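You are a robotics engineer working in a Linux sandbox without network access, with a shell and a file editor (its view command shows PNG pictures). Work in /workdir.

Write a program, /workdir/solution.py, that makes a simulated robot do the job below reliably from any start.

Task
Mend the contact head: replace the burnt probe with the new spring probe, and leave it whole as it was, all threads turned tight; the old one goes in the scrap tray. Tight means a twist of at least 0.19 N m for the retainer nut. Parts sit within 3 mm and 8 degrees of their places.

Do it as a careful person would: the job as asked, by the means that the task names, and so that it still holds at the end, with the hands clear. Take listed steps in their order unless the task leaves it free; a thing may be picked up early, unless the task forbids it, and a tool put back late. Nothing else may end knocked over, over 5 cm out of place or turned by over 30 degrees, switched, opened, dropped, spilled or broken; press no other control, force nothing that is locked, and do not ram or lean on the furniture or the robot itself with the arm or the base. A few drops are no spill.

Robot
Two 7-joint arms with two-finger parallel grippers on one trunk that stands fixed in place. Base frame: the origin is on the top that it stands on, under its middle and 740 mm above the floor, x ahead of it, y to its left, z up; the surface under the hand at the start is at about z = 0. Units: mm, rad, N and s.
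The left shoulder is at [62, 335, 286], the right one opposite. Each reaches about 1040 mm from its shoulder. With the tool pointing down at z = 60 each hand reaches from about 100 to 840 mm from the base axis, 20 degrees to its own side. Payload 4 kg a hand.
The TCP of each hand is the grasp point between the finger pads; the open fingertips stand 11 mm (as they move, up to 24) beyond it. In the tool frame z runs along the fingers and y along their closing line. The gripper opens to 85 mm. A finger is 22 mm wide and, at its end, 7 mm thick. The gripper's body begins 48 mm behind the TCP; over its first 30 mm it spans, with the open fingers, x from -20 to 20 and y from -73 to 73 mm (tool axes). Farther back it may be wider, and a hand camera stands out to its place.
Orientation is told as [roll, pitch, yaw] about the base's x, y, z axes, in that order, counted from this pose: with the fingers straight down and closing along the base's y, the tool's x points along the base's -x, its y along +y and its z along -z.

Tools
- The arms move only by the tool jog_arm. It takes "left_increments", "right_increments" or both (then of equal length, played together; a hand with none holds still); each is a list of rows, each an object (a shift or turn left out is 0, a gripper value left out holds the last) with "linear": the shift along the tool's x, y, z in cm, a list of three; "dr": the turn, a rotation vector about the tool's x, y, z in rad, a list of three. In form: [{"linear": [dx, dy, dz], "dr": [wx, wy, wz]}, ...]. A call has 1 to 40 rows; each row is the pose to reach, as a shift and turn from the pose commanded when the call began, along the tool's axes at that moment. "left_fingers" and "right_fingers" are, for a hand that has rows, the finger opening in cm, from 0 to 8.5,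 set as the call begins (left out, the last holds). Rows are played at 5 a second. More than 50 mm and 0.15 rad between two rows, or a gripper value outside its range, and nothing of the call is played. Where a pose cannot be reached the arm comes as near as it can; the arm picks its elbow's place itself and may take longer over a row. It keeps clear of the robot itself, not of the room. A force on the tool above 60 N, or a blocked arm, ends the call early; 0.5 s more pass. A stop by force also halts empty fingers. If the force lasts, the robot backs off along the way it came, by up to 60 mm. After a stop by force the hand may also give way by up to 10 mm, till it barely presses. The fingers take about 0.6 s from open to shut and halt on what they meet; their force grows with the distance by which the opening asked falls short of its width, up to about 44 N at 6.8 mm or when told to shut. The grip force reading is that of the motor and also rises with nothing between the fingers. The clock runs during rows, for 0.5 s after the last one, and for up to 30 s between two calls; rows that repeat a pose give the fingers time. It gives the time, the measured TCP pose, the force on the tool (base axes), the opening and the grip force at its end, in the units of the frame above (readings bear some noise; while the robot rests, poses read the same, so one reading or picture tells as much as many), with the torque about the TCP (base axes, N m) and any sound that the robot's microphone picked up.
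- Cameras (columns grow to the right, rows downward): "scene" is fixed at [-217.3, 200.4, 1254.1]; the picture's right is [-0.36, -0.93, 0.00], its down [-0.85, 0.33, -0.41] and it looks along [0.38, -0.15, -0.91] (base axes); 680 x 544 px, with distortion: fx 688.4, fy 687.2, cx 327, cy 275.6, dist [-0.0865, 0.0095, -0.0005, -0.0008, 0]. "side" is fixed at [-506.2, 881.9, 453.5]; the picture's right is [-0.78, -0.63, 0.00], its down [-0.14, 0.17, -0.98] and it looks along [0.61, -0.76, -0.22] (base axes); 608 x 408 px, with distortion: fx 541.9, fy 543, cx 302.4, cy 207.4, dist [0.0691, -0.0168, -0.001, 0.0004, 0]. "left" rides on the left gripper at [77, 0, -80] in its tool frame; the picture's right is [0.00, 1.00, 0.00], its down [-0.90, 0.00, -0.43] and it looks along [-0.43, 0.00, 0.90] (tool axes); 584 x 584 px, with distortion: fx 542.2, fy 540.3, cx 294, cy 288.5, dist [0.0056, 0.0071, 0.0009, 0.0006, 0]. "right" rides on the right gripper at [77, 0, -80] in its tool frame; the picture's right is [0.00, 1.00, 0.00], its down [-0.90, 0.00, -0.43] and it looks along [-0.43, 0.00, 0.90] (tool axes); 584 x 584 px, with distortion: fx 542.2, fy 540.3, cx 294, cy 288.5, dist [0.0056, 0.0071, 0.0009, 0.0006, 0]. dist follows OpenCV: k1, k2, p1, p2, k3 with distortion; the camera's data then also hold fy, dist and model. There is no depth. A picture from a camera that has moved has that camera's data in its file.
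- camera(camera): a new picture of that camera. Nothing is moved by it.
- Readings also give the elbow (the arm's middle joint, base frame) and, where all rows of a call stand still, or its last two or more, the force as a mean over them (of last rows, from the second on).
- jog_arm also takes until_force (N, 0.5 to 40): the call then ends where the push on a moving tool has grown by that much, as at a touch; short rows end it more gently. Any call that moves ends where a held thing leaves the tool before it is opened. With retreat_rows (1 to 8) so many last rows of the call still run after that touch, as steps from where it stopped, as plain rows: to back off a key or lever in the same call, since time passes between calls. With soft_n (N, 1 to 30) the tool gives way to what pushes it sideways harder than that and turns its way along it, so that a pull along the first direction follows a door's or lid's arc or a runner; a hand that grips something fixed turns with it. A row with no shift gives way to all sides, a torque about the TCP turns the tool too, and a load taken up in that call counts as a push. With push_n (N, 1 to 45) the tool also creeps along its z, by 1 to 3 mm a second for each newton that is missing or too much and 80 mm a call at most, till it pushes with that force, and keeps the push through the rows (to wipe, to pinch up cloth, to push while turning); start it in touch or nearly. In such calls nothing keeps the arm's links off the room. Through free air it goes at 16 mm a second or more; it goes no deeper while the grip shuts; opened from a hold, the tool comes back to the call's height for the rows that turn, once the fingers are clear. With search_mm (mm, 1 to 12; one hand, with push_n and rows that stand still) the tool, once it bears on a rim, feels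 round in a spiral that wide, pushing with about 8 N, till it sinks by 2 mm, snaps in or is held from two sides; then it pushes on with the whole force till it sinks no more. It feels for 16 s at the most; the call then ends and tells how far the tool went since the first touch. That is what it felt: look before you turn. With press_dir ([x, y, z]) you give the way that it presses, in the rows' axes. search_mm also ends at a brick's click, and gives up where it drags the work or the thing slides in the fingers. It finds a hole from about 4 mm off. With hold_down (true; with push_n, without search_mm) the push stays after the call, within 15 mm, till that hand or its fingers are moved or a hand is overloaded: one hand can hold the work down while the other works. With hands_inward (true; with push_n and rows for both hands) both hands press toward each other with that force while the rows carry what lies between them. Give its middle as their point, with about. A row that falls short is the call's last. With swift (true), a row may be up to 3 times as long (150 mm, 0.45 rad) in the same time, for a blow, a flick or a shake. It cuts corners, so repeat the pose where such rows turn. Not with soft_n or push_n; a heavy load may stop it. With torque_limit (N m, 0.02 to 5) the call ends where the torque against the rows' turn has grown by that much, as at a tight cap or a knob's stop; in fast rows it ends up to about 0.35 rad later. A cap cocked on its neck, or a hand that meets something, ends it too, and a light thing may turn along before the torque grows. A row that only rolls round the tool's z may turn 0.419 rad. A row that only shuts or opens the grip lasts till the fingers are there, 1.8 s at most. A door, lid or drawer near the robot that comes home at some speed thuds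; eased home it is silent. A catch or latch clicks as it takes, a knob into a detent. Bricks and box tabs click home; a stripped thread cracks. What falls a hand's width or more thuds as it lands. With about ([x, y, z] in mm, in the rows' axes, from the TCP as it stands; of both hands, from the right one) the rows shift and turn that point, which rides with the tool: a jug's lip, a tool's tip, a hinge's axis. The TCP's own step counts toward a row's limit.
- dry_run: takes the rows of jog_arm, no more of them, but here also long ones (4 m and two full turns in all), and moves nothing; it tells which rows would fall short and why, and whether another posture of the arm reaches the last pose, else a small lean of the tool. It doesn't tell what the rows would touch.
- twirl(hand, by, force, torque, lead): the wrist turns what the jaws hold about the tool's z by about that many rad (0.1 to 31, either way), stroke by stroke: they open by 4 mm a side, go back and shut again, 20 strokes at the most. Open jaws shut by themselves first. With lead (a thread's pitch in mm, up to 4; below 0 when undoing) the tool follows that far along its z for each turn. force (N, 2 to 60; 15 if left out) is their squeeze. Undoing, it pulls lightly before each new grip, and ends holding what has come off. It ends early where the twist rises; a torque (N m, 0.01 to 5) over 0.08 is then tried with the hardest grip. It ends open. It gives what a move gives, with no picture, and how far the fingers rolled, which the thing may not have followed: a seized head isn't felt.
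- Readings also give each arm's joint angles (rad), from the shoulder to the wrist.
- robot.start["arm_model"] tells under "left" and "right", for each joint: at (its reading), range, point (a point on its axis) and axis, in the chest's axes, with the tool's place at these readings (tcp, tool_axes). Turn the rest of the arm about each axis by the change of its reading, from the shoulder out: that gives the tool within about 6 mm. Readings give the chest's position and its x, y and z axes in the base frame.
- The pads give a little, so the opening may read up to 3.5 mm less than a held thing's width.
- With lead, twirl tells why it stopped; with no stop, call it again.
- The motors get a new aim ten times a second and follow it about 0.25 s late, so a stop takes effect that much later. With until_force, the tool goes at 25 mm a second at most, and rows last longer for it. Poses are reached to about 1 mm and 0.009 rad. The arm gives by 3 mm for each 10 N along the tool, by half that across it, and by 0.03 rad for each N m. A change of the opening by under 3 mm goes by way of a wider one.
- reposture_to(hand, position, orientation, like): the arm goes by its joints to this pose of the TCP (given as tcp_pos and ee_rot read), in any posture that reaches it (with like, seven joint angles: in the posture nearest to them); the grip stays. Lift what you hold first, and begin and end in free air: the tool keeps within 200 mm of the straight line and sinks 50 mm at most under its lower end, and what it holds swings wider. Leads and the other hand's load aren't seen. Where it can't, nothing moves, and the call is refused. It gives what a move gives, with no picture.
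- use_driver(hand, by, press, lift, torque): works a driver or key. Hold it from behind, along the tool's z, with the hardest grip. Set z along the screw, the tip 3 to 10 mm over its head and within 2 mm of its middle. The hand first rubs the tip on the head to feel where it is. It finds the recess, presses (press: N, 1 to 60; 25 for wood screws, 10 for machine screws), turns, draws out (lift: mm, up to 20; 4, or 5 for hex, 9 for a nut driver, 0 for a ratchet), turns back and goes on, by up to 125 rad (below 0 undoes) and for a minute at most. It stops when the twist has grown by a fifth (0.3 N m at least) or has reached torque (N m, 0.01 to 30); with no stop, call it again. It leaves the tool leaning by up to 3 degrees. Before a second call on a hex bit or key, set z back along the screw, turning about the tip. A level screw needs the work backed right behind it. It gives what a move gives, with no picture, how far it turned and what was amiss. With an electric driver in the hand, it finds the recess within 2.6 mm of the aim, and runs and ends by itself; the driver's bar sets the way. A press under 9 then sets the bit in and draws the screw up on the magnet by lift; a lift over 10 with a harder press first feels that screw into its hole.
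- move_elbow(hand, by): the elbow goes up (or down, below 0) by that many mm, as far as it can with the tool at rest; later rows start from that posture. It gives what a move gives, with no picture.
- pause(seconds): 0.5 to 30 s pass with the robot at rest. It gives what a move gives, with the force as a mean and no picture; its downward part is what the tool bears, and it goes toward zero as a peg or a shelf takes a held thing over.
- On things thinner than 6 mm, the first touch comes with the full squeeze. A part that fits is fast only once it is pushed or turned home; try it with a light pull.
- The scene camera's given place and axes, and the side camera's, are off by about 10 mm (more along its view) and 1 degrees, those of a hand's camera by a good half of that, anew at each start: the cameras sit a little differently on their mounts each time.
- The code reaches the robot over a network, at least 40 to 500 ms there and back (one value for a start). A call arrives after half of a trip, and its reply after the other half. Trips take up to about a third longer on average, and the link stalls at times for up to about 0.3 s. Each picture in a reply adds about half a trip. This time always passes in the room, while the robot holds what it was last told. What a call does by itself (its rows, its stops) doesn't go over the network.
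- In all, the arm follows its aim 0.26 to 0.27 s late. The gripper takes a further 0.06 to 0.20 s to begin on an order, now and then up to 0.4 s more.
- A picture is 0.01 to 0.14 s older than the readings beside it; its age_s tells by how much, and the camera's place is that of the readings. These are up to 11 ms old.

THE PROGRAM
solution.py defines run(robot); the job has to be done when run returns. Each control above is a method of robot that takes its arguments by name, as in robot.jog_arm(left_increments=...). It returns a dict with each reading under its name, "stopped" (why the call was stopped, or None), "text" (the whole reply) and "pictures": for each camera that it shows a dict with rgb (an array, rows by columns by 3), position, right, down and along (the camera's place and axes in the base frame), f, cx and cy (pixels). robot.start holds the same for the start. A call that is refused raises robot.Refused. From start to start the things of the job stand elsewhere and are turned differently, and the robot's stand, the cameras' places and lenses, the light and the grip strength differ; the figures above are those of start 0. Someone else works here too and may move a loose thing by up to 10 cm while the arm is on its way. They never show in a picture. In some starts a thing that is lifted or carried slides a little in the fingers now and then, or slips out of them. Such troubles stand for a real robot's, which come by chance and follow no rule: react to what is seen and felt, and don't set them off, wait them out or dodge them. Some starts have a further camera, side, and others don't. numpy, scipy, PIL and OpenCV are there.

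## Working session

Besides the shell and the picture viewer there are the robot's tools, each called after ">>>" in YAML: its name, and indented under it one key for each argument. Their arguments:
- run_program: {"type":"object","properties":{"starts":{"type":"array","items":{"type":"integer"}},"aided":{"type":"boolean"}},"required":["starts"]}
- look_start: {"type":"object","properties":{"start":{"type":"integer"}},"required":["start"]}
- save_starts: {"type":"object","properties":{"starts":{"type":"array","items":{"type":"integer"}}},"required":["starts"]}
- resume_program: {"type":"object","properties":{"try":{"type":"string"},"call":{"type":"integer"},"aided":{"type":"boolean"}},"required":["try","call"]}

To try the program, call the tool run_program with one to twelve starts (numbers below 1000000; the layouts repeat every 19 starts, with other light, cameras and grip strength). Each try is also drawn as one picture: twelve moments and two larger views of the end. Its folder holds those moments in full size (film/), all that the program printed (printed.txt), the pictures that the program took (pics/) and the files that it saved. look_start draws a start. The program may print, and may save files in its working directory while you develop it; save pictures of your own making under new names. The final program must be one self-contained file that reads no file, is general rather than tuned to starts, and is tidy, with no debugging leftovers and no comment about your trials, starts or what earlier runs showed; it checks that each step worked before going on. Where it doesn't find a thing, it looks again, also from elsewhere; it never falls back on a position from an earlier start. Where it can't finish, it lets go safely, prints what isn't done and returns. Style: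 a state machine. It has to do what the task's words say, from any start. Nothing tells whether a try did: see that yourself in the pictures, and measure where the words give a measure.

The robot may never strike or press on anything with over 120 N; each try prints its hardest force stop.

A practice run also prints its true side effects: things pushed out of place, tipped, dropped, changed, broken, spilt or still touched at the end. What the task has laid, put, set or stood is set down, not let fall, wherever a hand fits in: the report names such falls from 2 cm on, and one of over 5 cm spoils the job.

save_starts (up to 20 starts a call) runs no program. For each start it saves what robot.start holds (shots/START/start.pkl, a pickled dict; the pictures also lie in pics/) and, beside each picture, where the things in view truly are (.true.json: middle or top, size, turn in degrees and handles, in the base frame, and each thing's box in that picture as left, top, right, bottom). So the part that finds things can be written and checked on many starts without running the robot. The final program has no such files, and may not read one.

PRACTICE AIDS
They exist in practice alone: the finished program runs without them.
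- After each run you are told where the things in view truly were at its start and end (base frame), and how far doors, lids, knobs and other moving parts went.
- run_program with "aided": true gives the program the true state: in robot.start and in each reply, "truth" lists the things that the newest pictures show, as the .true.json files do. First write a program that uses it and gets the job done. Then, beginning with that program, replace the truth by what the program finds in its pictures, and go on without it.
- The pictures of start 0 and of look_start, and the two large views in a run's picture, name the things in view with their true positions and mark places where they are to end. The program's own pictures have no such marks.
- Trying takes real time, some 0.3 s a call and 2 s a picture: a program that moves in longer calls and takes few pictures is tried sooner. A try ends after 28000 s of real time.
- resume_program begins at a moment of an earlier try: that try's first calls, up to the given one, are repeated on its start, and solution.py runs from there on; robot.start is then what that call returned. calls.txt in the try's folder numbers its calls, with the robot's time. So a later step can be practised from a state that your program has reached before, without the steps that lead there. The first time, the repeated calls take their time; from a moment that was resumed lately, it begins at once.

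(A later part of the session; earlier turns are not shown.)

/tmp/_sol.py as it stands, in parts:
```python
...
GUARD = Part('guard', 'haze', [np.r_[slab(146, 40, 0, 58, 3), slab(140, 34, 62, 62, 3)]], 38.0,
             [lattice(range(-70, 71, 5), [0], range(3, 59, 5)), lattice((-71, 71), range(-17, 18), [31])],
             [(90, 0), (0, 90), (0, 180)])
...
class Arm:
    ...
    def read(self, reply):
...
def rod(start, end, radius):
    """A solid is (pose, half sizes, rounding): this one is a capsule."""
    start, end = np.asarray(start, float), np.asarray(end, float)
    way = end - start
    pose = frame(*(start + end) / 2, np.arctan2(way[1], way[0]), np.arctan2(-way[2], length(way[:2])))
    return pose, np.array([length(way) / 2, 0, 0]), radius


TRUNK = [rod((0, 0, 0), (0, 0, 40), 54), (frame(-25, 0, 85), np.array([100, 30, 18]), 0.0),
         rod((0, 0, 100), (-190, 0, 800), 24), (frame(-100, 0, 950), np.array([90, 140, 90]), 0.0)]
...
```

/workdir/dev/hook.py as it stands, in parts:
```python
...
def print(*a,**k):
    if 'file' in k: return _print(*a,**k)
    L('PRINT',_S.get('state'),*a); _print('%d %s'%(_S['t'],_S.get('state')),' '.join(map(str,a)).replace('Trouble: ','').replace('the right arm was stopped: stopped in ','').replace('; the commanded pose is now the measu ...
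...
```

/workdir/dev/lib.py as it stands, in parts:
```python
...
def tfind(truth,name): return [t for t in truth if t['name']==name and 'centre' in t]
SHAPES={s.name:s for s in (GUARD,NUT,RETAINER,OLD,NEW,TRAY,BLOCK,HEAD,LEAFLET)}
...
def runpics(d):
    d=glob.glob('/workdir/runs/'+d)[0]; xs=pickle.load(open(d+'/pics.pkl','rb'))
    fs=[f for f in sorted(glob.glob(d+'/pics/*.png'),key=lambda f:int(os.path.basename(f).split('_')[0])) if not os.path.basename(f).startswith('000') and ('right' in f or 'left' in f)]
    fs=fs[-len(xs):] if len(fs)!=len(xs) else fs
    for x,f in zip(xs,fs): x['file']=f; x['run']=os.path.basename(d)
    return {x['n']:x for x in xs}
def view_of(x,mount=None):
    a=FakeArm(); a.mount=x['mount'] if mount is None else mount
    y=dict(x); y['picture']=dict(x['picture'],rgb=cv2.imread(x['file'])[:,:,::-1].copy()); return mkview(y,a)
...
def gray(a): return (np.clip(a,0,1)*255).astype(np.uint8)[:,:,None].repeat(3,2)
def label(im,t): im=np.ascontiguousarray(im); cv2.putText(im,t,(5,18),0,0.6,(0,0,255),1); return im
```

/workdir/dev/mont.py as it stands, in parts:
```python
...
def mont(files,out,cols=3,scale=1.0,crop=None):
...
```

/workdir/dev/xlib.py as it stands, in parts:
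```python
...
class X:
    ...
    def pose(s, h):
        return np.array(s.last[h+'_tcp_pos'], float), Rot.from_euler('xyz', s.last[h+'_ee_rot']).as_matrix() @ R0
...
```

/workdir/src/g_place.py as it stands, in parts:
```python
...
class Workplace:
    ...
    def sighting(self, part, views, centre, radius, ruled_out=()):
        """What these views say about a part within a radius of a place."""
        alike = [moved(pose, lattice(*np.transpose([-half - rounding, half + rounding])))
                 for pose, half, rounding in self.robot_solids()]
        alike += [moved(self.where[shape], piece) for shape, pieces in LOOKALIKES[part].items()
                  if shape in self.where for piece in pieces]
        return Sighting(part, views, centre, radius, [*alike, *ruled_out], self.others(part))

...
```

>>> run_program:
  starts: [73,74,75,76,77,78,79,80,81,82,83,84]
  aided: true

```text
start 73: the program ran to its end; ended at 1189 s after 454 calls; force stops 0; side effects: none; picture: runs/015_start73/film.png
truly, at the start (base frame, mm): spring probe middle [240.0, 132.0, 55.0], turned -90.0 degrees; spring probe middle [367.0, 124.0, 23.0], turned 146.0 degrees; probe retainer middle [240.0, 80.0, 67.0], turned -90.0 degrees; retainer nut middle [240.0, 80.0, 83.0], turned -90.0 degrees; probe guard middle [240.0, 80.0, 71.0], turned -90.0 degrees; scrap tray top [260.0, -170.0, 4.0], turned -90.0 degrees; leaflet middle [500.0, 2.0, 133.0], turned -92.0 degrees; scrap tray middle [260.0, -170.0, 15.0], turned -90.0 degrees; spares block middle [240.0, 290.0, 8.0], turned -90.0 degrees
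truly, at the end (base frame, mm): spring probe middle [240.0, 132.0, 55.0], turned -90.0 degrees; spring probe middle [240.0, 106.0, 55.0], turned -90.0 degrees; spring probe middle [240.0, 54.0, 55.0], turned 178.0 degrees; spring probe middle [240.0, 28.0, 55.0], turned -90.0 degrees; probe retainer middle [240.0, 81.0, 67.0], turned -90.0 degrees; retainer nut middle [240.0, 80.0, 83.0], turned 39.0 degrees; probe guard middle [240.0, 80.0, 71.0], turned -90.0 degrees; burnt probe middle [261.0, -170.0, 27.0], turned -45.0 degrees; scrap tray top [260.0, -170.0, 4.0], turned -90.0 degrees; spares block middle [240.0, 290.0, 8.0], turned -90.0 degrees; leaflet middle [500.0, 2.0, 133.0], turned -92.0 degrees; scrap tray middle [260.0, -170.0, 15.0], turned -90.0 degrees
373 remove_retainer row 8 (right hand): the held thing left the tool.
608 fit_nut dropped on purpose.
1060 fit_guard dropped on purpose.
end withdraw 1188.9 454 tumbles 2 nudges 0 cpu 115

start 74: the program ran to its end; ended at 1180 s after 374 calls; force stops 0; side effects: none; picture: runs/015_start74/film.png
truly, at the start (base frame, mm): spring probe middle [240.0, 132.0, 55.0], turned -90.0 degrees; spring probe middle [369.0, 85.0, 23.0], turned 87.0 degrees; probe retainer middle [240.0, 80.0, 67.0], turned -90.0 degrees; retainer nut middle [240.0, 80.0, 83.0], turned -90.0 degrees; probe guard middle [240.0, 80.0, 71.0], turned -90.0 degrees; scrap tray top [260.0, -170.0, 4.0], turned -90.0 degrees; leaflet middle [536.0, 68.0, 133.0], turned -83.0 degrees; scrap tray middle [260.0, -170.0, 15.0], turned -90.0 degrees; spares block middle [240.0, 290.0, 8.0], turned -90.0 degrees
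truly, at the end (base frame, mm): spring probe middle [240.0, 132.0, 55.0], turned -90.0 degrees; spring probe middle [240.0, 106.0, 55.0], turned -90.0 degrees; spring probe middle [240.0, 54.0, 55.0], turned -121.0 degrees; spring probe middle [240.0, 28.0, 55.0], turned -90.0 degrees; probe retainer middle [240.0, 81.0, 67.0], turned -90.0 degrees; retainer nut middle [240.0, 80.0, 83.0], turned 20.0 degrees; probe guard middle [240.0, 80.0, 71.0], turned -90.0 degrees; burnt probe middle [259.0, -169.0, 27.0], turned -135.0 degrees; scrap tray top [260.0, -170.0, 4.0], turned -90.0 degrees; spares block middle [240.0, 290.0, 8.0], turned -90.0 degrees; leaflet middle [537.0, 69.0, 133.0], turned -83.0 degrees; scrap tray middle [260.0, -170.0, 15.0], turned -90.0 degrees
126 remove_guard dropped on purpose.
564 fit_new_probe dropped on purpose.
end withdraw 1180.2 374 tumbles 1 nudges 0 cpu 83

start 75: the program ran to its end; ended at 1225 s after 440 calls; force stops 0; side effects: none; picture: runs/015_start75/film.png
truly, at the start (base frame, mm): spring probe middle [418.0, -10.0, 55.0], turned 0.0 degrees; spring probe middle [444.0, -10.0, 55.0], turned 0.0 degrees; spring probe middle [410.0, -120.0, 23.0], turned 116.0 degrees; spring probe middle [522.0, -10.0, 55.0], turned 0.0 degrees; probe retainer middle [470.0, -10.0, 67.0], turned 0.0 degrees; retainer nut middle [470.0, -10.0, 83.0], turned 0.0 degrees; probe guard middle [470.0, -10.0, 71.0], turned 0.0 degrees; burnt probe middle [496.0, -10.0, 55.0], turned 0.0 degrees; scrap tray top [720.0, 10.0, 4.0], turned 0.0 degrees; leaflet middle [474.0, 211.0, 133.0], turned 11.0 degrees; spares block middle [260.0, -10.0, 8.0], turned 0.0 degrees
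truly, at the end (base frame, mm): spring probe middle [418.0, -10.0, 55.0], turned 0.0 degrees; spring probe middle [444.0, -10.0, 55.0], turned 0.0 degrees; spring probe middle [496.0, -10.0, 55.0], turned -66.0 degrees; spring probe middle [522.0, -10.0, 55.0], turned 0.0 degrees; probe retainer middle [469.0, -10.0, 67.0], turned 0.0 degrees; retainer nut middle [470.0, -10.0, 83.0], turned 144.0 degrees; probe guard middle [470.0, -10.0, 71.0], turned 0.0 degrees; burnt probe middle [720.0, 12.0, 27.0], turned 30.0 degrees; scrap tray top [720.0, 10.0, 4.0], turned 0.0 degrees; leaflet middle [474.0, 211.0, 133.0], turned 11.0 degrees; spares block middle [260.0, -10.0, 8.0], turned 0.0 degrees; scrap tray middle [720.0, 10.0, 15.0], turned 0.0 degrees
488 fit_new_probe dropped on purpose.
818 fit_retainer dropped on purpose.
end withdraw 1224.9 440 tumbles 2 nudges 0 cpu 101

start 76: the program ran to its end; ended at 2930 s after 497 calls; force stops 0; side effects: none; picture: runs/015_start76/film.png
truly, at the start (base frame, mm): spring probe middle [254.0, 194.0, 23.0], turned 139.0 degrees; probe retainer middle [190.0, 30.0, 67.0], turned -90.0 degrees; retainer nut middle [190.0, 30.0, 83.0], turned -90.0 degrees; probe guard middle [190.0, 30.0, 71.0], turned -90.0 degrees; scrap tray top [210.0, -220.0, 4.0], turned -90.0 degrees; leaflet middle [479.0, 150.0, 133.0], turned -84.0 degrees; spares block middle [190.0, 240.0, 8.0], turned -90.0 degrees; scrap tray middle [210.0, -220.0, 15.0], turned -90.0 degrees
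truly, at the end (base frame, mm): spring probe middle [190.0, 82.0, 55.0], turned -90.0 degrees; spring probe middle [190.0, 56.0, 55.0], turned -90.0 degrees; spring probe middle [190.0, 4.0, 55.0], turned 160.0 degrees; spring probe middle [190.0, -22.0, 55.0], turned -90.0 degrees; probe retainer middle [190.0, 30.0, 67.0], turned -90.0 degrees; retainer nut middle [190.0, 30.0, 83.0], turned -132.0 degrees; probe guard middle [190.0, 30.0, 71.0], turned -90.0 degrees; burnt probe middle [210.0, -221.0, 27.0], turned -135.0 degrees; scrap tray top [210.0, -220.0, 4.0], turned -90.0 degrees; spares block middle [190.0, 240.0, 8.0], turned -90.0 degrees; leaflet middle [479.0, 150.0, 133.0], turned -84.0 degrees; scrap tray middle [210.0, -220.0, 15.0], turned -90.0 degrees
322 remove_nut dropped on purpose.
815 remove_nut the nut does not come off its thread.
1328 remove_nut the nut does not come off its thread.
1852 remove_nut the nut does not come off its thread.
2498 fit_retainer dropped on purpose.
end withdraw 2929.8 497 tumbles 1 nudges 0 cpu 105

start 77: the program ran to its end; ended at 3088 s after 1347 calls; force stops 17, the hardest at 60 N; side effects: none; picture: runs/015_start77/film.png
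truly, at the start (base frame, mm): spring probe middle [290.0, 182.0, 55.0], turned -90.0 degrees; spring probe middle [290.0, 156.0, 55.0], turned -90.0 degrees; spring probe middle [219.0, 190.0, 23.0], turned -150.0 degrees; spring probe middle [290.0, 78.0, 55.0], turned -90.0 degrees; probe retainer middle [290.0, 130.0, 67.0], turned -90.0 degrees; retainer nut middle [290.0, 130.0, 83.0], turned -90.0 degrees; probe guard middle [290.0, 130.0, 71.0], turned -90.0 degrees; burnt probe middle [290.0, 104.0, 55.0], turned -90.0 degrees; scrap tray top [310.0, -120.0, 4.0], turned -90.0 degrees; leaflet middle [503.0, 122.0, 133.0], turned -84.0 degrees; scrap tray middle [310.0, -120.0, 15.0], turned -90.0 degrees; spares block middle [290.0, 340.0, 8.0], turned -90.0 degrees
truly, at the end (base frame, mm): spring probe middle [290.0, 182.0, 55.0], turned -90.0 degrees; spring probe middle [290.0, 156.0, 55.0], turned -90.0 degrees; spring probe middle [290.0, 104.0, 55.0], turned 153.0 degrees; spring probe middle [290.0, 78.0, 55.0], turned -90.0 degrees; probe retainer middle [202.0, 367.0, 12.0], turned -93.0 degrees; retainer nut middle [110.0, 148.0, 12.0], turned 12.0 degrees; probe guard middle [182.0, 22.0, 31.0], turned -90.0 degrees; burnt probe middle [310.0, -120.0, 27.0], turned -135.0 degrees; scrap tray top [310.0, -120.0, 4.0], turned -90.0 degrees
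506 fit_new_probe row 14 (right hand): the held thing left the tool.
810 fit_new_probe dropped on purpose.
1234 fit_retainer row 7 (right hand): the held thing left the tool.
1341 recover the right arm was stopped: stopped (right hand): the force on the tool passed its limit at 60 N (the readings 
1450 recover the right arm was stopped: stopped (right hand): the force on the tool passed its limit at 60 N (the readings 
1558 recover the right arm was stopped: stopped (right hand): the force on the tool passed its limit at 60 N (the readings 
1666 recover the right arm was stopped: stopped (right hand): the force on the tool passed its limit at 60 N (the readings 
1776 recover the right arm was stopped: stopped (right hand): the force on the tool passed its limit at 60 N (the readings 
1884 recover the right arm was stopped: stopped (right hand): the force on the tool passed its limit at 60 N (the readings 
1993 recover the right arm was stopped: stopped (right hand): the force on the tool passed its limit at 60 N (the readings 
2102 recover the right arm was stopped: stopped (right hand): the force on the tool passed its limit at 60 N (the readings 
2211 recover the right arm was stopped: stopped (right hand): the force on the tool passed its limit at 60 N (the readings 
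2320 recover the right arm was stopped: stopped (right hand): the force on the tool passed its limit at 60 N (the readings 
2428 recover the right arm was stopped: stopped (right hand): the force on the tool passed its limit at 60 N (the readings 
2537 recover the right arm was stopped: stopped (right hand): the force on the tool passed its limit at 60 N (the readings 
2647 recover the right arm was stopped: stopped (right hand): the force on the tool passed its limit at 60 N (the readings 
2756 recover the right arm was stopped: stopped (right hand): the force on the tool passed its limit at 60 N (the readings 
2864 recover the right arm was stopped: stopped (right hand): the force on the tool passed its limit at 60 N (the readings 
2972 recover the right arm was stopped: stopped (right hand): the force on the tool passed its limit at 60 N (the readings 
3081 recover the right arm was stopped: stopped (right hand): the force on the tool passed its limit at 60 N (the readings 
3087 give_up Not done: fit retainer, fit nut, tighten nut, fit guard, withdraw
end give_up 3087.4 1347 tumbles 5 nudges 0 cpu 270

start 78: the program ran to its end; ended at 1164 s after 392 calls; force stops 0; side effects: none; picture: runs/015_start78/film.png
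truly, at the start (base frame, mm): spring probe middle [240.0, 32.0, 55.0], turned -90.0 degrees; spring probe middle [240.0, 6.0, 55.0], turned -90.0 degrees; spring probe middle [195.0, 231.0, 23.0], turned 65.0 degrees; spring probe middle [240.0, -72.0, 55.0], turned -90.0 degrees; probe retainer middle [240.0, -20.0, 67.0], turned -90.0 degrees; retainer nut middle [240.0, -20.0, 83.0], turned -90.0 degrees; probe guard middle [240.0, -20.0, 71.0], turned -90.0 degrees; burnt probe middle [240.0, -46.0, 55.0], turned -90.0 degrees; scrap tray top [260.0, -270.0, 4.0], turned -90.0 degrees; leaflet middle [468.0, -86.0, 133.0], turned -77.0 degrees; scrap tray middle [260.0, -270.0, 15.0], turned -90.0 degrees; spares block middle [240.0, 190.0, 8.0], turned -90.0 degrees
truly, at the end (base frame, mm): spring probe middle [240.0, 32.0, 55.0], turned -90.0 degrees; spring probe middle [240.0, 6.0, 55.0], turned -90.0 degrees; spring probe middle [241.0, -46.0, 55.0], turned -18.0 degrees; spring probe middle [240.0, -72.0, 55.0], turned -90.0 degrees; probe retainer middle [240.0, -19.0, 67.0], turned -90.0 degrees; retainer nut middle [240.0, -20.0, 83.0], turned 25.0 degrees; probe guard middle [240.0, -20.0, 71.0], turned -90.0 degrees; burnt probe middle [261.0, -271.0, 27.0], turned -165.0 degrees; scrap tray top [260.0, -270.0, 4.0], turned -90.0 degrees; leaflet middle [469.0, -87.0, 133.0], turned -77.0 degrees; spares block middle [240.0, 190.0, 8.0], turned -90.0 degrees; scrap tray middle [260.0, -270.0, 15.0], turned -90.0 degrees
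386 remove_retainer dropped on purpose.
818 fit_nut dropped on purpose.
end withdraw 1163.4 392 tumbles 3 nudges 2 cpu 91

start 79: the program ran to its end; ended at 1279 s after 452 calls; force stops 0; side effects: none; picture: runs/015_start79/film.png
truly, at the start (base frame, mm): spring probe middle [518.0, -10.0, 55.0], turned 0.0 degrees; spring probe middle [544.0, -10.0, 55.0], turned 0.0 degrees; spring probe middle [512.0, -69.0, 23.0], turned -168.0 degrees; spring probe middle [622.0, -10.0, 55.0], turned 0.0 degrees; probe retainer middle [570.0, -10.0, 67.0], turned 0.0 degrees; retainer nut middle [570.0, -10.0, 83.0], turned 0.0 degrees; probe guard middle [570.0, -10.0, 71.0], turned 0.0 degrees; burnt probe middle [596.0, -10.0, 55.0], turned 0.0 degrees; scrap tray top [820.0, 10.0, 4.0], turned 0.0 degrees; leaflet middle [537.0, 199.0, 133.0], turned 1.0 degrees; spares block middle [360.0, -10.0, 8.0], turned 0.0 degrees
truly, at the end (base frame, mm): spring probe middle [518.0, -10.0, 55.0], turned 0.0 degrees; spring probe middle [544.0, -10.0, 55.0], turned 0.0 degrees; spring probe middle [596.0, -10.0, 55.0], turned 137.0 degrees; spring probe middle [622.0, -10.0, 55.0], turned 1.0 degrees; probe retainer middle [570.0, -11.0, 67.0], turned 0.0 degrees; retainer nut middle [570.0, -10.0, 83.0], turned 179.0 degrees; probe guard middle [570.0, -10.0, 71.0], turned 0.0 degrees; burnt probe middle [820.0, 10.0, 27.0], turned 15.0 degrees; scrap tray top [820.0, 10.0, 4.0], turned 0.0 degrees; leaflet middle [537.0, 199.0, 133.0], turned 1.0 degrees; spares block middle [360.0, -10.0, 8.0], turned 0.0 degrees; scrap tray middle [820.0, 10.0, 15.0], turned 0.0 degrees
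102 remove_guard dropped on purpose.
159 remove_guard the guard did not come to rest where it should.
591 fit_new_probe dropped on purpose.
end withdraw 1279.2 452 tumbles 2 nudges 0 cpu 128

start 80: the program ran to its end; ended at 1439 s after 541 calls; force stops 0; side effects: none; picture: runs/015_start80/film.png
truly, at the start (base frame, mm): spring probe middle [518.0, -10.0, 55.0], turned 0.0 degrees; spring probe middle [544.0, -10.0, 55.0], turned 0.0 degrees; spring probe middle [442.0, -47.0, 23.0], turned -100.0 degrees; spring probe middle [622.0, -10.0, 55.0], turned 0.0 degrees; probe retainer middle [570.0, -10.0, 67.0], turned 0.0 degrees; retainer nut middle [570.0, -10.0, 83.0], turned 0.0 degrees; probe guard middle [570.0, -10.0, 71.0], turned 0.0 degrees; burnt probe middle [596.0, -10.0, 55.0], turned 0.0 degrees; scrap tray top [820.0, 10.0, 4.0], turned 0.0 degrees; leaflet middle [683.0, 230.0, 133.0], turned 6.0 degrees; spares block middle [360.0, -10.0, 8.0], turned 0.0 degrees
truly, at the end (base frame, mm): spring probe middle [518.0, -10.0, 55.0], turned 0.0 degrees; spring probe middle [544.0, -10.0, 55.0], turned 0.0 degrees; spring probe middle [596.0, -11.0, 55.0], turned -110.0 degrees; spring probe middle [622.0, -10.0, 55.0], turned 0.0 degrees; probe retainer middle [570.0, -10.0, 67.0], turned 0.0 degrees; retainer nut middle [570.0, -10.0, 83.0], turned -47.0 degrees; probe guard middle [570.0, -10.0, 71.0], turned 0.0 degrees; burnt probe middle [820.0, 10.0, 27.0], turned 15.0 degrees; scrap tray top [820.0, 10.0, 4.0], turned 0.0 degrees; spares block middle [359.0, -10.0, 8.0], turned 0.0 degrees; leaflet middle [683.0, 230.0, 133.0], turned 6.0 degrees; scrap tray middle [820.0, 10.0, 15.0], turned 0.0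 degrees
480 fit_new_probe the new probe does not go into its place.
584 fit_new_probe the new probe does not go into its place.
727 fit_retainer dropped on purpose.
831 fit_nut the fingers did not close on the nut.
900 fit_nut dropped on purpose.
end withdraw 1439.0 541 tumbles 2 nudges 0 cpu 143

start 81: the program ran to its end; ended at 1304 s after 426 calls; force stops 0; side effects: none; picture: runs/015_start81/film.png
truly, at the start (base frame, mm): spring probe middle [253.0, -197.0, 55.0], turned -45.0 degrees; spring probe middle [272.0, -215.0, 55.0], turned -45.0 degrees; spring probe middle [351.0, -198.0, 23.0], turned -26.0 degrees; probe retainer middle [290.0, -233.0, 67.0], turned -45.0 degrees; retainer nut middle [290.0, -233.0, 83.0], turned -45.0 degrees; probe guard middle [290.0, -233.0, 71.0], turned -45.0 degrees; burnt probe middle [308.0, -252.0, 55.0], turned -45.0 degrees; scrap tray top [481.0, -396.0, 4.0], turned -45.0 degrees; leaflet middle [504.0, -53.0, 133.0], turned -41.0 degrees; scrap tray middle [481.0, -396.0, 15.0], turned -45.0 degrees
truly, at the end (base frame, mm): spring probe middle [253.0, -197.0, 55.0], turned -45.0 degrees; spring probe middle [271.0, -215.0, 55.0], turned -45.0 degrees; spring probe middle [309.0, -252.0, 55.0], turned 40.0 degrees; spring probe middle [327.0, -270.0, 55.0], turned -45.0 degrees; probe retainer middle [290.0, -233.0, 67.0], turned -45.0 degrees; retainer nut middle [290.0, -233.0, 83.0], turned 84.0 degrees; probe guard middle [290.0, -233.0, 71.0], turned -45.0 degrees; burnt probe middle [481.0, -395.0, 27.0], turned -15.0 degrees; scrap tray top [481.0, -396.0, 4.0], turned -45.0 degrees; spares block middle [141.0, -85.0, 8.0], turned -45.0 degrees; leaflet middle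 [504.0, -53.0, 133.0], turned -41.0 degrees; scrap tray middle [481.0, -396.0, 15.0], turned -45.0 degrees
399 remove_retainer dropped on purpose.
627 fit_new_probe dropped on purpose.
722 recover row 10 (right hand): the held thing left the tool.
end withdraw 1304.2 426 tumbles 3 nudges 0 cpu 104

start 82: the program ran to its end; ended at 1807 s after 707 calls; force stops 0; side effects: none; picture: runs/015_start82/film.png
truly, at the start (base frame, mm): spring probe middle [418.0, -10.0, 55.0], turned 0.0 degrees; spring probe middle [444.0, -10.0, 55.0], turned 0.0 degrees; spring probe middle [499.0, 47.0, 23.0], turned 144.0 degrees; spring probe middle [522.0, -10.0, 55.0], turned 0.0 degrees; probe retainer middle [470.0, -10.0, 67.0], turned 0.0 degrees; retainer nut middle [470.0, -10.0, 83.0], turned 0.0 degrees; probe guard middle [470.0, -10.0, 71.0], turned 0.0 degrees; burnt probe middle [496.0, -10.0, 55.0], turned 0.0 degrees; scrap tray top [720.0, 10.0, 4.0], turned 0.0 degrees; leaflet middle [596.0, 232.0, 133.0], turned 17.0 degrees; spares block middle [260.0, -10.0, 8.0], turned 0.0 degrees
truly, at the end (base frame, mm): spring probe middle [418.0, -10.0, 55.0], turned 0.0 degrees; spring probe middle [444.0, -10.0, 55.0], turned 0.0 degrees; spring probe middle [496.0, -11.0, 55.0], turned 85.0 degrees; spring probe middle [522.0, -10.0, 55.0], turned 0.0 degrees; probe retainer middle [470.0, -11.0, 67.0], turned 0.0 degrees; retainer nut middle [470.0, -10.0, 83.0], turned 144.0 degrees; probe guard middle [508.0, -196.0, 31.0], turned 2.0 degrees; burnt probe middle [720.0, 10.0, 27.0], turned -76.0 degrees; scrap tray top [720.0, 10.0, 4.0], turned 0.0 degrees
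400 scrap_burnt_probe dropped on purpose.
463 recover row 5 (right hand): the held thing left the tool.
802 fit_new_probe dropped on purpose.
1158 fit_guard the guard is not where it should be.
1616 recover the fingers did not close on the guard.
1647 recover the fingers did not close on the guard.
1656 recover there is no clear way for the hand.
1665 recover there is no clear way for the hand.
1676 recover there is no clear way for the hand.
1686 recover there is no clear way for the hand.
1696 recover there is no clear way for the hand.
1708 recover there is no clear way for the hand.
1719 recover there is no clear way for the hand.
1731 recover there is no clear way for the hand.
1743 recover there is no clear way for the hand.
1752 recover there is no clear way for the hand.
1762 recover there is no clear way for the hand.
1774 recover there is no clear way for the hand.
1785 recover there is no clear way for the hand.
1796 recover there is no clear way for the hand.
1807 give_up Not done: fit guard, withdraw
end give_up 1807.1 707 tumbles 14 nudges 14 cpu 347

start 83: the program ran to its end; ended at 1473 s after 530 calls; force stops 0; side effects: none; picture: runs/015_start83/film.png
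truly, at the start (base frame, mm): spring probe middle [240.0, 132.0, 55.0], turned -90.0 degrees; spring probe middle [240.0, 106.0, 55.0], turned -90.0 degrees; spring probe middle [310.0, 0.0, 23.0], turned -88.0 degrees; spring probe middle [240.0, 28.0, 55.0], turned -90.0 degrees; probe retainer middle [240.0, 80.0, 67.0], turned -90.0 degrees; retainer nut middle [240.0, 80.0, 83.0], turned -90.0 degrees; probe guard middle [240.0, 80.0, 71.0], turned -90.0 degrees; burnt probe middle [240.0, 54.0, 55.0], turned -90.0 degrees; scrap tray top [260.0, -170.0, 4.0], turned -90.0 degrees; leaflet middle [561.0, 195.0, 133.0], turned -89.0 degrees; scrap tray middle [260.0, -170.0, 15.0], turned -90.0 degrees; spares block middle [240.0, 290.0, 8.0], turned -90.0 degrees
truly, at the end (base frame, mm): spring probe middle [240.0, 132.0, 55.0], turned -90.0 degrees; spring probe middle [240.0, 106.0, 55.0], turned -90.0 degrees; spring probe middle [240.0, 54.0, 55.0], turned -35.0 degrees; spring probe middle [240.0, 28.0, 55.0], turned -90.0 degrees; probe retainer middle [240.0, 80.0, 67.0], turned -90.0 degrees; retainer nut middle [240.0, 80.0, 83.0], turned 104.0 degrees; probe guard middle [365.0, 78.0, 73.0], turned 84.0 degrees; burnt probe middle [260.0, -170.0, 27.0], turned -45.0 degrees; scrap tray top [260.0, -170.0, 4.0], turned -90.0 degrees; spares block middle [240.0, 290.0, 8.0], turned -90.0 degrees; leaflet middle [561.0, 195.0, 133.0], turned -89.0 degrees
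118 remove_guard dropped on purpose.
377 remove_nut dropped on purpose.
704 fit_retainer row 7 (right hand): the held thing left the tool.
1041 fit_guard row 8 (right hand): the held thing left the tool.
1287 recover the fingers did not close on the guard.
1296 recover there is no clear way for the hand.
1310 recover there is no clear way for the hand.
1322 recover there is no clear way for the hand.
1333 recover there is no clear way for the hand.
1346 recover there is no clear way for the hand.
1358 recover there is no clear way for the hand.
1369 recover there is no clear way for the hand.
1381 recover there is no clear way for the hand.
1392 recover there is no clear way for the hand.
1404 recover there is no clear way for the hand.
1415 recover there is no clear way for the hand.
1426 recover there is no clear way for the hand.
1438 recover there is no clear way for the hand.
1450 recover there is no clear way for the hand.
1462 recover there is no clear way for the hand.
1472 give_up Not done: fit guard, withdraw
end give_up 1472.9 530 tumbles 13 nudges 15 cpu 203

start 84: the program ran to its end; ended at 1263 s after 480 calls; force stops 0; side effects: none; picture: runs/015_start84/film.png
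truly, at the start (base frame, mm): spring probe middle [240.0, 106.0, 55.0], turned -90.0 degrees; spring probe middle [59.0, 159.0, 23.0], turned -160.0 degrees; spring probe middle [240.0, 28.0, 55.0], turned -90.0 degrees; probe retainer middle [240.0, 80.0, 67.0], turned -90.0 degrees; retainer nut middle [240.0, 80.0, 83.0], turned -90.0 degrees; probe guard middle [240.0, 80.0, 71.0], turned -90.0 degrees; burnt probe middle [240.0, 54.0, 55.0], turned -90.0 degrees; scrap tray top [260.0, -170.0, 4.0], turned -90.0 degrees; leaflet middle [511.0, -33.0, 133.0], turned -79.0 degrees; scrap tray middle [260.0, -170.0, 15.0], turned -90.0 degrees; spares block middle [240.0, 290.0, 8.0], turned -90.0 degrees
truly, at the end (base frame, mm): spring probe middle [240.0, 132.0, 55.0], turned -90.0 degrees; spring probe middle [240.0, 106.0, 55.0], turned -90.0 degrees; spring probe middle [240.0, 54.0, 55.0], turned 168.0 degrees; spring probe middle [240.0, 28.0, 55.0], turned -90.0 degrees; probe retainer middle [241.0, 79.0, 67.0], turned -90.0 degrees; retainer nut middle [240.0, 80.0, 83.0], turned 150.0 degrees; probe guard middle [240.0, 80.0, 71.0], turned -90.0 degrees; burnt probe middle [260.0, -169.0, 27.0], turned 16.0 degrees; scrap tray top [260.0, -170.0, 4.0], turned -90.0 degrees; spares block middle [240.0, 290.0, 8.0], turned -90.0 degrees; leaflet middle [511.0, -33.0, 133.0], turned -79.0 degrees; scrap tray middle [260.0, -170.0, 15.0], turned -90.0 degrees
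453 scrap_burnt_probe dropped on purpose.
614 recover the fingers did not close on the burnt probe.
715 scrap_burnt_probe the burnt probe is not where it should be.
867 fit_retainer dropped on purpose.
end withdraw 1263.3 480 tumbles 2 nudges 0 cpu 114
```

```bash
cd /workdir && cat > dev/lg.sh <<'EOF'
#!/bin/bash
# lg.sh run t0 t1 [k]   k: key lines only
f=$(ls /workdir/runs/$1/log.txt)
awk -v a=$2 -v b=$3 '$1>=a && $1<=b' $f | { if [ -n "$4" ]; then grep -v "   #\|look #"; else cat; fi; } | sed -E "s/the force on the tool changed by as much as was asked[^']*/T/; s/; the commanded pose[^']*//; s/ \(right hand\)//; s/jog_arm //; s/'hand': 'right',? ?//; s/right hand out of reach, approached as far as the arm can/OOR/; s/ +/ /g; s/'//g; s/until_force/uf/; s/ Mz -?0.0[0-9]?//; s/ F \[-?[01]\.[0-9], -?[01]\.[0-9], -?[01]\.[0-9]\]//" | cut -c1-230
EOF
chmod +x dev/lg.sh; dev/lg.sh 015_start77 1225 1345; echo; dev/lg.sh 015_start76 315 420 k;  dev/lg.sh 015_start76 395 830 | grep -v look | tail -22
```

```text
1226.4 #454 {n: 1, fingers: 0.0} [199.7, 363.2, 25.3] [1.57 0. ] w 23.9 q [1.26 0.01 0.21] 
1230.0 #456 {n: 7, uf: 20} [198.9, 362.8, 41.8] [1.57 0. ] IN[-0.5 0.1 -0.6] tilt 0 w 23.9 q [1.25 0.01 0.21] 
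1231.6 #457 {n: 4} [198.7, 362.8, 56.4] [1.57 0. ] IN[-0.5 0.3 -0. ] tilt 0 w 23.9 q [1.23 0.01 0.21] 
1234.0 #458 {n: 18} [200.7, 360.1, 106.2] [1.57 0. ] IN[ 5.9 1.3 73.8] tilt 90 w 0.2 q [1.19 0. 0.2 ] [stopped in row 7: the held thing left the tool]
1234.0 PRINT fit_retainer Trouble: the right arm was stopped: stopped in row 7: the held thing left the tool
1234.0 STATE recover (share 1.00)
1236.6 #460 {n: 1, fingers: 0.82} [198.9, 360.3, 105.9] [1.57 0. ] w 8.2 q [1.19 0. 0.21] 
1240.4 #462 {n: 5} [199.0, 359.9, 195.4] [1.57 0.01] w 8.2 q [1.25 0.04 0.21] [OOR: row 3 (row 3: joint 4 at its end (1 is at the shoulder); shor]
1242.5 #463 {n: 5} [198.3, 357.9, 206.6] [1.57 0.01] w 8.2 q [1.23 0.06 0.21] [OOR: row 1 (row 1: joint 4 at its end (1 is at the shoulder); shor]
1245.8 #464 reposture_to {} [209.2, 341.5, 331.0] [1.87 0.44] w 8.2 q [ 0.68 -0.05 0.67] 
1247.5 #465 {n: 1, fingers: 8.5} [209.3, 341.7, 330.7] [1.87 0.44] w 85.2 q [ 0.68 -0.05 0.67] 
1248.9 look #467 [209.3 341.7 330.8 1.87 0.44]
1248.9 match retainer 1 ([198.8, 368.3, 5.0], 87, 0) 0.01
1252.1 #468 {n: 7, fingers: 8.5} [208.3, 227.2, 331.0] [1.32 0.44] w 85.2 q [0.34 0.17 0.09] 
1253.4 look #470 [208.4 227.3 330.9 1.32 0.44]
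1253.4 match retainer 1 ([204.4, 368.5, 5.0], 89, 0) 0.03
1256.5 #471 {n: 7, fingers: 8.5} [245.6, 401.3, 314.0] [1.89 0.7 ] w 85.2 q [ 0.75 -0.18 0.89] 
1257.9 look #473 [245.5 401.3 314. 1.89 0.7 ]
1257.9 match retainer 1 ([205.3, 367.4, 5.0], 87, 0) 0.05
1262.5 #474 {n: 12, fingers: 8.5} [-12.9, 228.4, 332.4] [1.71 0.44] w 85.2 q [0.3 0.24 0.11] 
1263.8 look #476 [-12.9 228.4 332.6 1.71 0.44]
1263.8 match retainer 1 ([-188.6, 334.7, 5.0], -63, 0) 0.0
1268.4 #477 {n: 14, fingers: 8.5} [430.8, 232.8, 329.6] [0.99 0.44] w 85.2 q [0.6 0.48 0.21] 
1270.0 #478 move_elbow {by: 200} [430.7, 232.6, 330.1] [0.99 0.44] w 85.2 q [0.58 0.26 0.12] [OOR: row 1]
1271.3 look #480 [430.7 232.6 329.8 0.99 0.44]
1271.3 match retainer 1 ([535.5, 95.0, 5.0], -179, 0) 0.0
1274.5 #481 {n: 7, fingers: 8.5} [398.5, 401.5, 314.5] [1.14 0.7 ] w 85.2 q [0.77 0.18 0.11] 
1275.8 look #483 [398.6 401.4 314.4 1.14 0.7 ]
1275.8 match retainer 1 ([549.1, 293.7, 5.0], -97, 0) 0.0
1280.3 #484 {n: 14, fingers: 8.5} [205.2, -21.0, 330.7] [1.15 0.44] w 85.2 q [-0.23 0.15 -0.04] 
1281.7 look #486 [205.2 -20.8 330.8 1.15 0.44]
1281.7 match retainer 1 ([369.0, -202.9, 5.0], 153, 0) 0.0
1286.5 #487 {n: 15, fingers: 8.5} [1.8, -3.3, 331.6] [2.81 0.44] w 85.2 q [-0.04 0.46 1.6 ] 
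1287.6 #488 move_elbow {by: 200} [1.8, -3.4, 331.7] [2.81 0.44] w 85.2 q [-0.04 0.46 1.6 ] [OOR: row 1]
1289.0 look #490 [ 1.8 -3.4 331.6 2.81 0.44]
1289.0 match retainer 1 ([-223.5, 61.2, 5.0], 15, 0) 0.0
1295.3 #491 {n: 23, fingers: 8.5} [425.8, -17.6, 331.2] [0.71 0.44] w 85.2 q [0.23 1.32 0.4 ] 
1296.8 #492 move_elbow {by: 200} [425.6, -17.5, 330.9] [0.72 0.44] w 85.2 q [0.18 1.15 0.3 ] [OOR: row 1]
1298.1 look #494 [425.6 -17.5 330.8 0.72 0.44]
1298.1 match retainer 1 ([593.3, 145.8, 5.0], 15, 0) 0.0
1306.0 #495 reposture_to {} [222.6, -268.5, 330.5] [1.99 0.44] w 85.2 q [-0.18 0.03 2.3 ] 
1307.1 #496 {n: 1, fingers: 8.5} [222.7, -268.4, 330.5] [1.99 0.44] w 85.2 q [-0.18 0.03 2.3 ] 
1308.4 look #498 [ 222.7 -268.4 330.5 1.99 0.44]
1308.4 match retainer 1 ([466.1, -267.6, 5.0], 153, 0) 0.0
1316.9 #499 reposture_to {} [419.6, -257.7, 330.6] [0.21 0.44] w 85.2 q [-0.16 -0.02 0.04] 
1318.0 #500 {n: 1, fingers: 8.5} [419.6, -257.8, 330.5] [0.21 0.44] w 85.2 q [-0.16 -0.02 0.04] 
1319.4 look #502 [ 419.6 -257.7 330.5 0.21 0.44]
1319.4 match retainer 1 ([586.0, -1.2, 5.0], -40, 0) 0.0
1326.6 #503 reposture_to {} [189.2, -507.3, 331.4] [0.15 0.44] w 85.2 q [-0.26 0.05 1.8 ] 
1327.7 #504 {n: 1, fingers: 8.5} [189.3, -507.3, 331.3] [0.15 0.44] w 85.2 q [-0.26 0.05 1.8 ] 
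1329.0 look #506 [ 189.3 -507.3 331.3 0.15 0.44]
1329.0 match retainer 1 ([38.6, -635.4, 5.0], -131, 0) 0.0
1333.8 #507 reposture_to {} [-41.4, -492.9, 331.4] [-0.51 0.44] w 85.2 q [-0.15 0.09 2.25] 
1335.0 #508 {n: 1, fingers: 8.5} [-41.4, -492.9, 331.4] [-0.51 0.44] w 85.2 q [-0.16 0.09 2.24] 
1336.3 look #510 [ -41.4 -492.9 331.3 -0.52 0.44]
1336.3 match retainer 1 ([-171.1, -607.3, 5.0], -179, 0) 0.0
1341.3 #511 reposture_to {} [74.1, -586.9, 307.6] [-0.6 0.22] w 85.2 q [-0.19 0.07 1.2 ] [stops so far: 1, the hardest at 60 N, stopped: the force on the tool passed its limit at 60 N (the readings are from after the stop); the co
1341.3 LOCATE retainer RAISED ([198.9, 361.0, 85.4], 90, 0) TRUE ([202.0, 367.0, 12.0], -93.0, 90, [0.0, 24.0])
1341.3 PRINT recover Trouble: the right arm was stopped: stopped: the force on the tool passed its limit at 60 N (the readings are from after the stop)
1341.3 STATE recover (share 0.00)
1342.7 #512 pause {seconds: 0.5} [73.8, -585.8, 307.6] [-0.58 0.21] w 85.2 F [-0.1, 2.5, 1.2] q [-0.18 0.08 1.23] [stops so far: 1, the hardest at 60 N]
1343.8 #513 {n: 1, fingers: 8.5} [73.8, -585.8, 307.6] [-0.57 0.21] w 85.2 F [0.6, 2.2, 0.0] q [-0.18 0.08 1.23] [stops so far: 1, the hardest at 60 N]

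 321.5 DROP nut at [189.6 29.3 291.3]
 322.5 PRINT remove_nut Trouble: dropped on purpose.
 322.5 STATE recover (share 0.98)
 338.7 match nut 1 ([406.9, 85.0, 11.5], -24, 0) 0.0
 361.1 match nut 5 ([189.5, 29.7, 88.6], 94, 2) 0.86
 361.1 LOCATE nut ok ([189.5, 29.7, 88.6], -145, 2) TRUE ([190.0, 30.0, 90.0], 133.0, 0, [79.0, 102.0])
 383.9 feel_top 101.5
 383.9 STATE remove_nut (share 0.86)
 470.4 #106 twirl {by: -31, force: 25, lead: -1.25} [190.3, 30.1, 113.3] [ 2.99 -0.01] w 36.4 q [ 0.59 -0.79 1.19] [fingers rolled: -7.976, strokes: 9]
 535.1 #107 twirl {by: -31, force: 25, lead: -1.25} [190.0, 30.2, 115.0] [ 2.97 -0.02] w 37.0 q [ 0.59 -0.78 1.16] [fingers rolled: -6.248, strokes: 8]
 600.2 #108 twirl {by: -31, force: 25, lead: -1.25} [190.6, 30.0, 116.0] [ 2.97 -0.02] w 37.0 q [ 0.59 -0.79 1.16] [fingers rolled: -6.248, strokes: 8]
 674.6 #109 twirl {by: -31, force: 25, lead: -1.25} [189.4, 30.4, 117.3] [ 2.98 -0.03] w 37.0 F [0.2, 0.3, -2.2] q [ 0.59 -0.79 1.15] [fingers rolled: -6.248, strokes: 9]
 749.7 #110 twirl {by: -31, force: 25, lead: -1.25} [189.2, 30.5, 119.9] [ 2.97 -0.03] w 37.0 q [ 0.58 -0.79 1.14] [fingers rolled: -6.231, strokes: 9]
 815.6 #111 twirl {by: -31, force: 25, lead: -1.25} [190.0, 30.5, 122.2] [ 2.97 -0.04] w 36.8 q [ 0.58 -0.78 1.15] [fingers rolled: -6.248, strokes: 8]
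 815.6 PRINT remove_nut Trouble: the nut does not come off its thread.
 815.6 STATE recover (share 0.86)
 817.8 #113 {n: 1, fingers: 4.48} [190.1, 30.5, 122.3] [ 2.97 -0.04] w 44.6 q [ 0.58 -0.78 1.15] 
 820.5 #115 {n: 5} [189.5, 33.2, 220.1] [ 2.97 -0.04] w 44.6 q [ 0.43 -0.91 1.3 ] 
 824.4 #116 {n: 16, fingers: 8.5} [185.5, 1.2, 340.9] [1.23 0.42] w 84.9 q [-0.26 -0.74 0.41] 
 825.9 #117 move_elbow {by: 200} [185.6, 1.1, 340.9] [1.23 0.42] w 84.9 q [-0.21 -0.53 0.26] [OOR: row 1]
 827.0 match nut 1 ([407.5, 83.2, 11.5], -24, 0) 0.0
```

```bash
cd /workdir && dev/lg.sh 015_start82 1150 1300 k | head -40; echo; dev/lg.sh 015_start83 1035 1310 k | head -50; grep "confirm guard" runs/015_start82/log.txt
```

```text
1155.0 feel_top 94.5
1155.0 STATE fit_guard (share 0.98)
1158.0 match guard 1 ([464.8, -164.3, 31.0], 12, 0) -0.49
1158.0 confirm guard RAISED ([469.9, -136.2, 31.0], 0, 0) share -0.49 TRUE ([508.0, -196.0, 31.0], 2.0, 0, [0.0, 62.0])
1158.0 PRINT fit_guard Trouble: the guard is not where it should be.
1158.0 STATE recover (share -0.49)
1166.6 match guard 1 ([481.2, -142.2, 20.0], 88, 90) 0.65
1187.7 match guard 5 ([507.9, -197.7, 31.0], -177, 0) 0.05
1187.7 match guard 1 ([455.5, -60.7, 20.0], -62, 90) 0.06
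1224.5 match guard 5 ([457.2, 132.9, 97.3], -140, 81) -0.0
1242.5 match guard 1 ([501.1, -201.2, 31.0], 7, 0) 0.09
1249.2 match guard 1 ([457.7, -19.6, 73.0], -175, 90) 0.1
1254.8 match guard 1 ([619.7, -189.9, 20.0], -15, 90) 0.66
1275.2 match guard 5 ([492.5, -202.3, 31.0], -173, 0) 0.03
1275.2 match guard 1 ([554.2, -181.4, 20.0], -152, 90) 0.04
1290.8 match guard 1 ([646.8, -8.6, 20.0], 176, 90) 0.23
1296.8 match guard 1 ([233.7, -243.6, 73.0], 90, 90) -0.0

1041.2 PRINT fit_guard Trouble: the right arm was stopped: stopped in row 8: the held thing left the tool
1041.2 STATE recover (share 1.00)
1049.8 match guard 1 ([158.5, 114.0, 20.0], 86, 90) 0.99
1077.0 match guard 5 ([158.3, 114.2, 20.0], -95, 90) 0.94
1077.0 LOCATE guard ok ([158.3, 114.2, 20.0], 85, 90) TRUE ([158.0, 114.0, 20.0], -95.0, 90, [0.0, 40.0])
1077.0 TUMBLE guard
1077.0 pinches (137, array([[164.86, 189.02, 41.79, 1.48, -0.02]]), np.float64(84.0))
1136.9 TUMBLED True ([365.8, 188.7, 20.0], 85, 90)
1142.4 match guard 1 ([366.6, 188.6, 20.0], -95, 90) 0.97
1165.9 match guard 5 ([367.2, 188.9, 20.0], -95, 90) 0.78
1165.9 LOCATE guard ok ([367.2, 188.9, 20.0], 85, 90) TRUE ([366.0, 189.0, 20.0], -95.0, 90, [0.0, 40.0])
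1165.9 TUMBLE guard
1165.9 pinches (199, array([[360.53, 117.87, 27.12, -1.66, -0.71]]), np.float64(84.0))
1226.5 TUMBLED True ([365.5, 79.7, 73.0], -95, 90)
1232.7 match guard 1 ([326.8, 296.4, 20.0], 80, 90) 0.93
1257.5 match guard 5 ([291.3, 429.7, 73.0], -119, 90) 0.39
1257.5 LOCATE guard ok ([291.3, 429.7, 73.0], -119, 90) TRUE ([365.0, 78.0, 73.0], 84.0, 90, [0.0, 146.0])
1257.5 TUMBLE guard
1257.5 pinches (34, array([[283.63, 415.86, 138.45, 1.06, 0.65]]), np.float64(62.0))
1287.5 TUMBLED RAISED ([291.3, 429.7, 73.0], -119, 90)
1287.5 PRINT recover Trouble: the fingers did not close on the guard.
1287.5 STATE recover (share 0.39)
1296.7 match guard 1 ([231.2, 613.9, 20.0], 20, 90) 0.99
1296.7 match guard 1 ([214.8, 611.2, 20.0], 20, 90) 0.99
1296.7 LOCATE guard ok ([214.8, 611.2, 20.0], 20, 90) TRUE ([365.0, 78.0, 73.0], 84.0, 90, [0.0, 146.0])
1296.7 TUMBLE guard
1296.7 pinches (0, [], 0)
1296.7 TUMBLED False ([214.8, 611.2, 20.0], 20, 90)
1296.7 NUDGE guard
1296.7 NUDGED RAISED
1296.7 PRINT recover Trouble: there is no clear way for the hand.
1296.7 STATE recover (share 0.99)
 110.0   confirm guard ok ([469.9, -136.2, 31.0], 0, 0) share 0.93 TRUE ([470.0, -136.0, 31.0], 0.0, 0, [0.0, 62.0])
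1158.0   confirm guard RAISED ([469.9, -136.2, 31.0], 0, 0) share -0.49 TRUE ([508.0, -196.0, 31.0], 2.0, 0, [0.0, 62.0])
```

View /workdir/runs/015_start77/film.png

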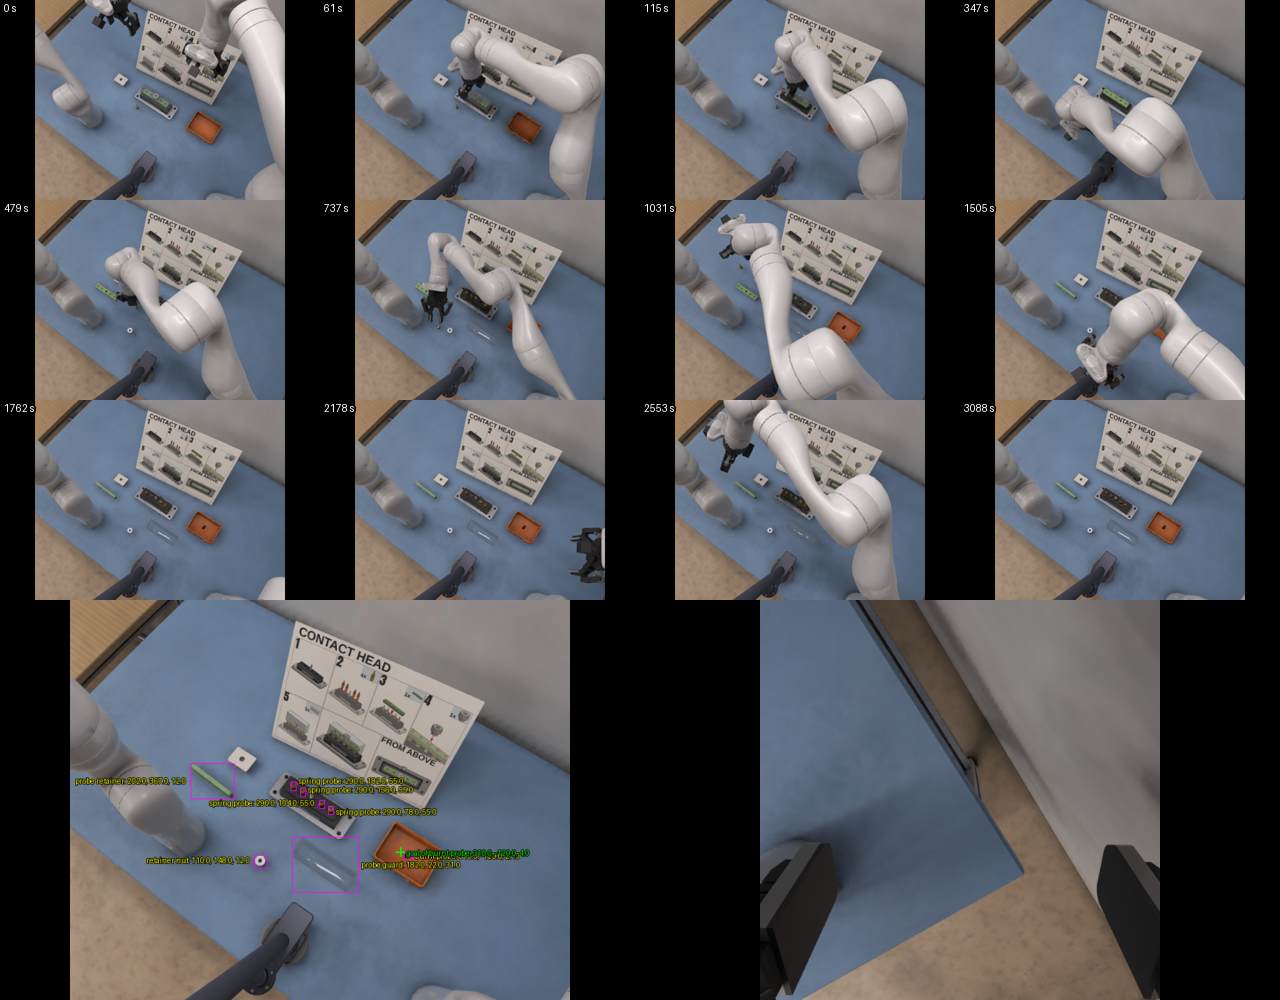

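```bash
cd /workdir && python3 - <<'EOF'
exec(open('/workdir/dev/lib.py').read())
P=runpics('015_start82'); last=None
for n,x in P.items():
    t=tfind(x['truth'],'probe guard')
    if t and t[0]['centre']!=last: print(n,x['state'],t[0]['centre']); last=t[0]['centre']
    elif t: seen=n
    if 395<n<440: print('  ',n,x['state'],bool(t))
EOF
dev/lg.sh 015_start82 1155 1190 | grep look;  dev/lg.sh 015_start83 1226 1260 | grep look
```

```text
5 survey [470.0, -10.0, 71.0]
53 remove_guard [470.0, -136.0, 31.0]
412 fit_guard [508.0, -196.0, 31.0]
   412 fit_guard True
   419 recover True
   422 recover True
   425 recover True
   428 recover True
   432 recover True
   435 recover True
   438 recover True
1158.0 look #412 [ 470.8 -135.8 131.2 0.01 0. ]
1166.6 look #419 [ 430. -156.9 325.1 0.44 0.44]
1172.8 look #422 [ 482.9 -225.4 222.7 -1.53 -0.15]
1177.4 look #425 [ 562. -162.7 222.8 -0.24 -0.15]
1182.1 look #428 [521.5 -69.7 222.8 1.07 -0.15]
1187.7 look #432 [422. -83.3 222.7 2.37 -0.15]
1232.7 look #413 [344.3 49. 322.4 0.93 0.44]
1239.1 look #416 [387.6 234.3 216.8 -0.78 -0.15]
1244.2 look #419 [294.4 276. 272.3 0.52 0.45]
1251.7 look #423 [336.6 260.5 270.7 1.82 0.44]
1257.5 look #426 [242.5 269.1 216. -2.82 -0.15]
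```

```bash
cd /workdir && cat > dev/t7.py <<'EOF'
exec(open('/workdir/dev/lib.py').read())
class Place(Workplace):
    def __init__(s,x):
        s.where={SHAPES[k]:p for k,p in x['where'].items() if k in SHAPES and k!='guard'}
    def robot_solids(s): return TRUNK+[rod((62,y,0),(62,y,286),54) for y in (-335,335)]
ims=[]
for a in sys.argv[1:]:
    d,ns=a.split(':'); P=runpics(d)
    for n in ns.split(','):
        x=P[int(n)]; v=view_of(x); W=Place(x); S=W.sighting(GUARD,[v],x['tool'][:3,3],400)
        ims.append([label(v.rgb[:,:,::-1].copy(),d[-2:]+'#'+n),gray(S.votes[0]/2+0.5),gray((v.warm.astype(float)-0.8*v.verdant)*8+0.3)])
mont.mont([i[k] for k in range(3) for i in ims],'/workdir/v/m.png',len(ims),0.6)
EOF
python3 dev/t7.py 015_start82:419,422,425 015_start83:413,419
```

```text
(no output)
```

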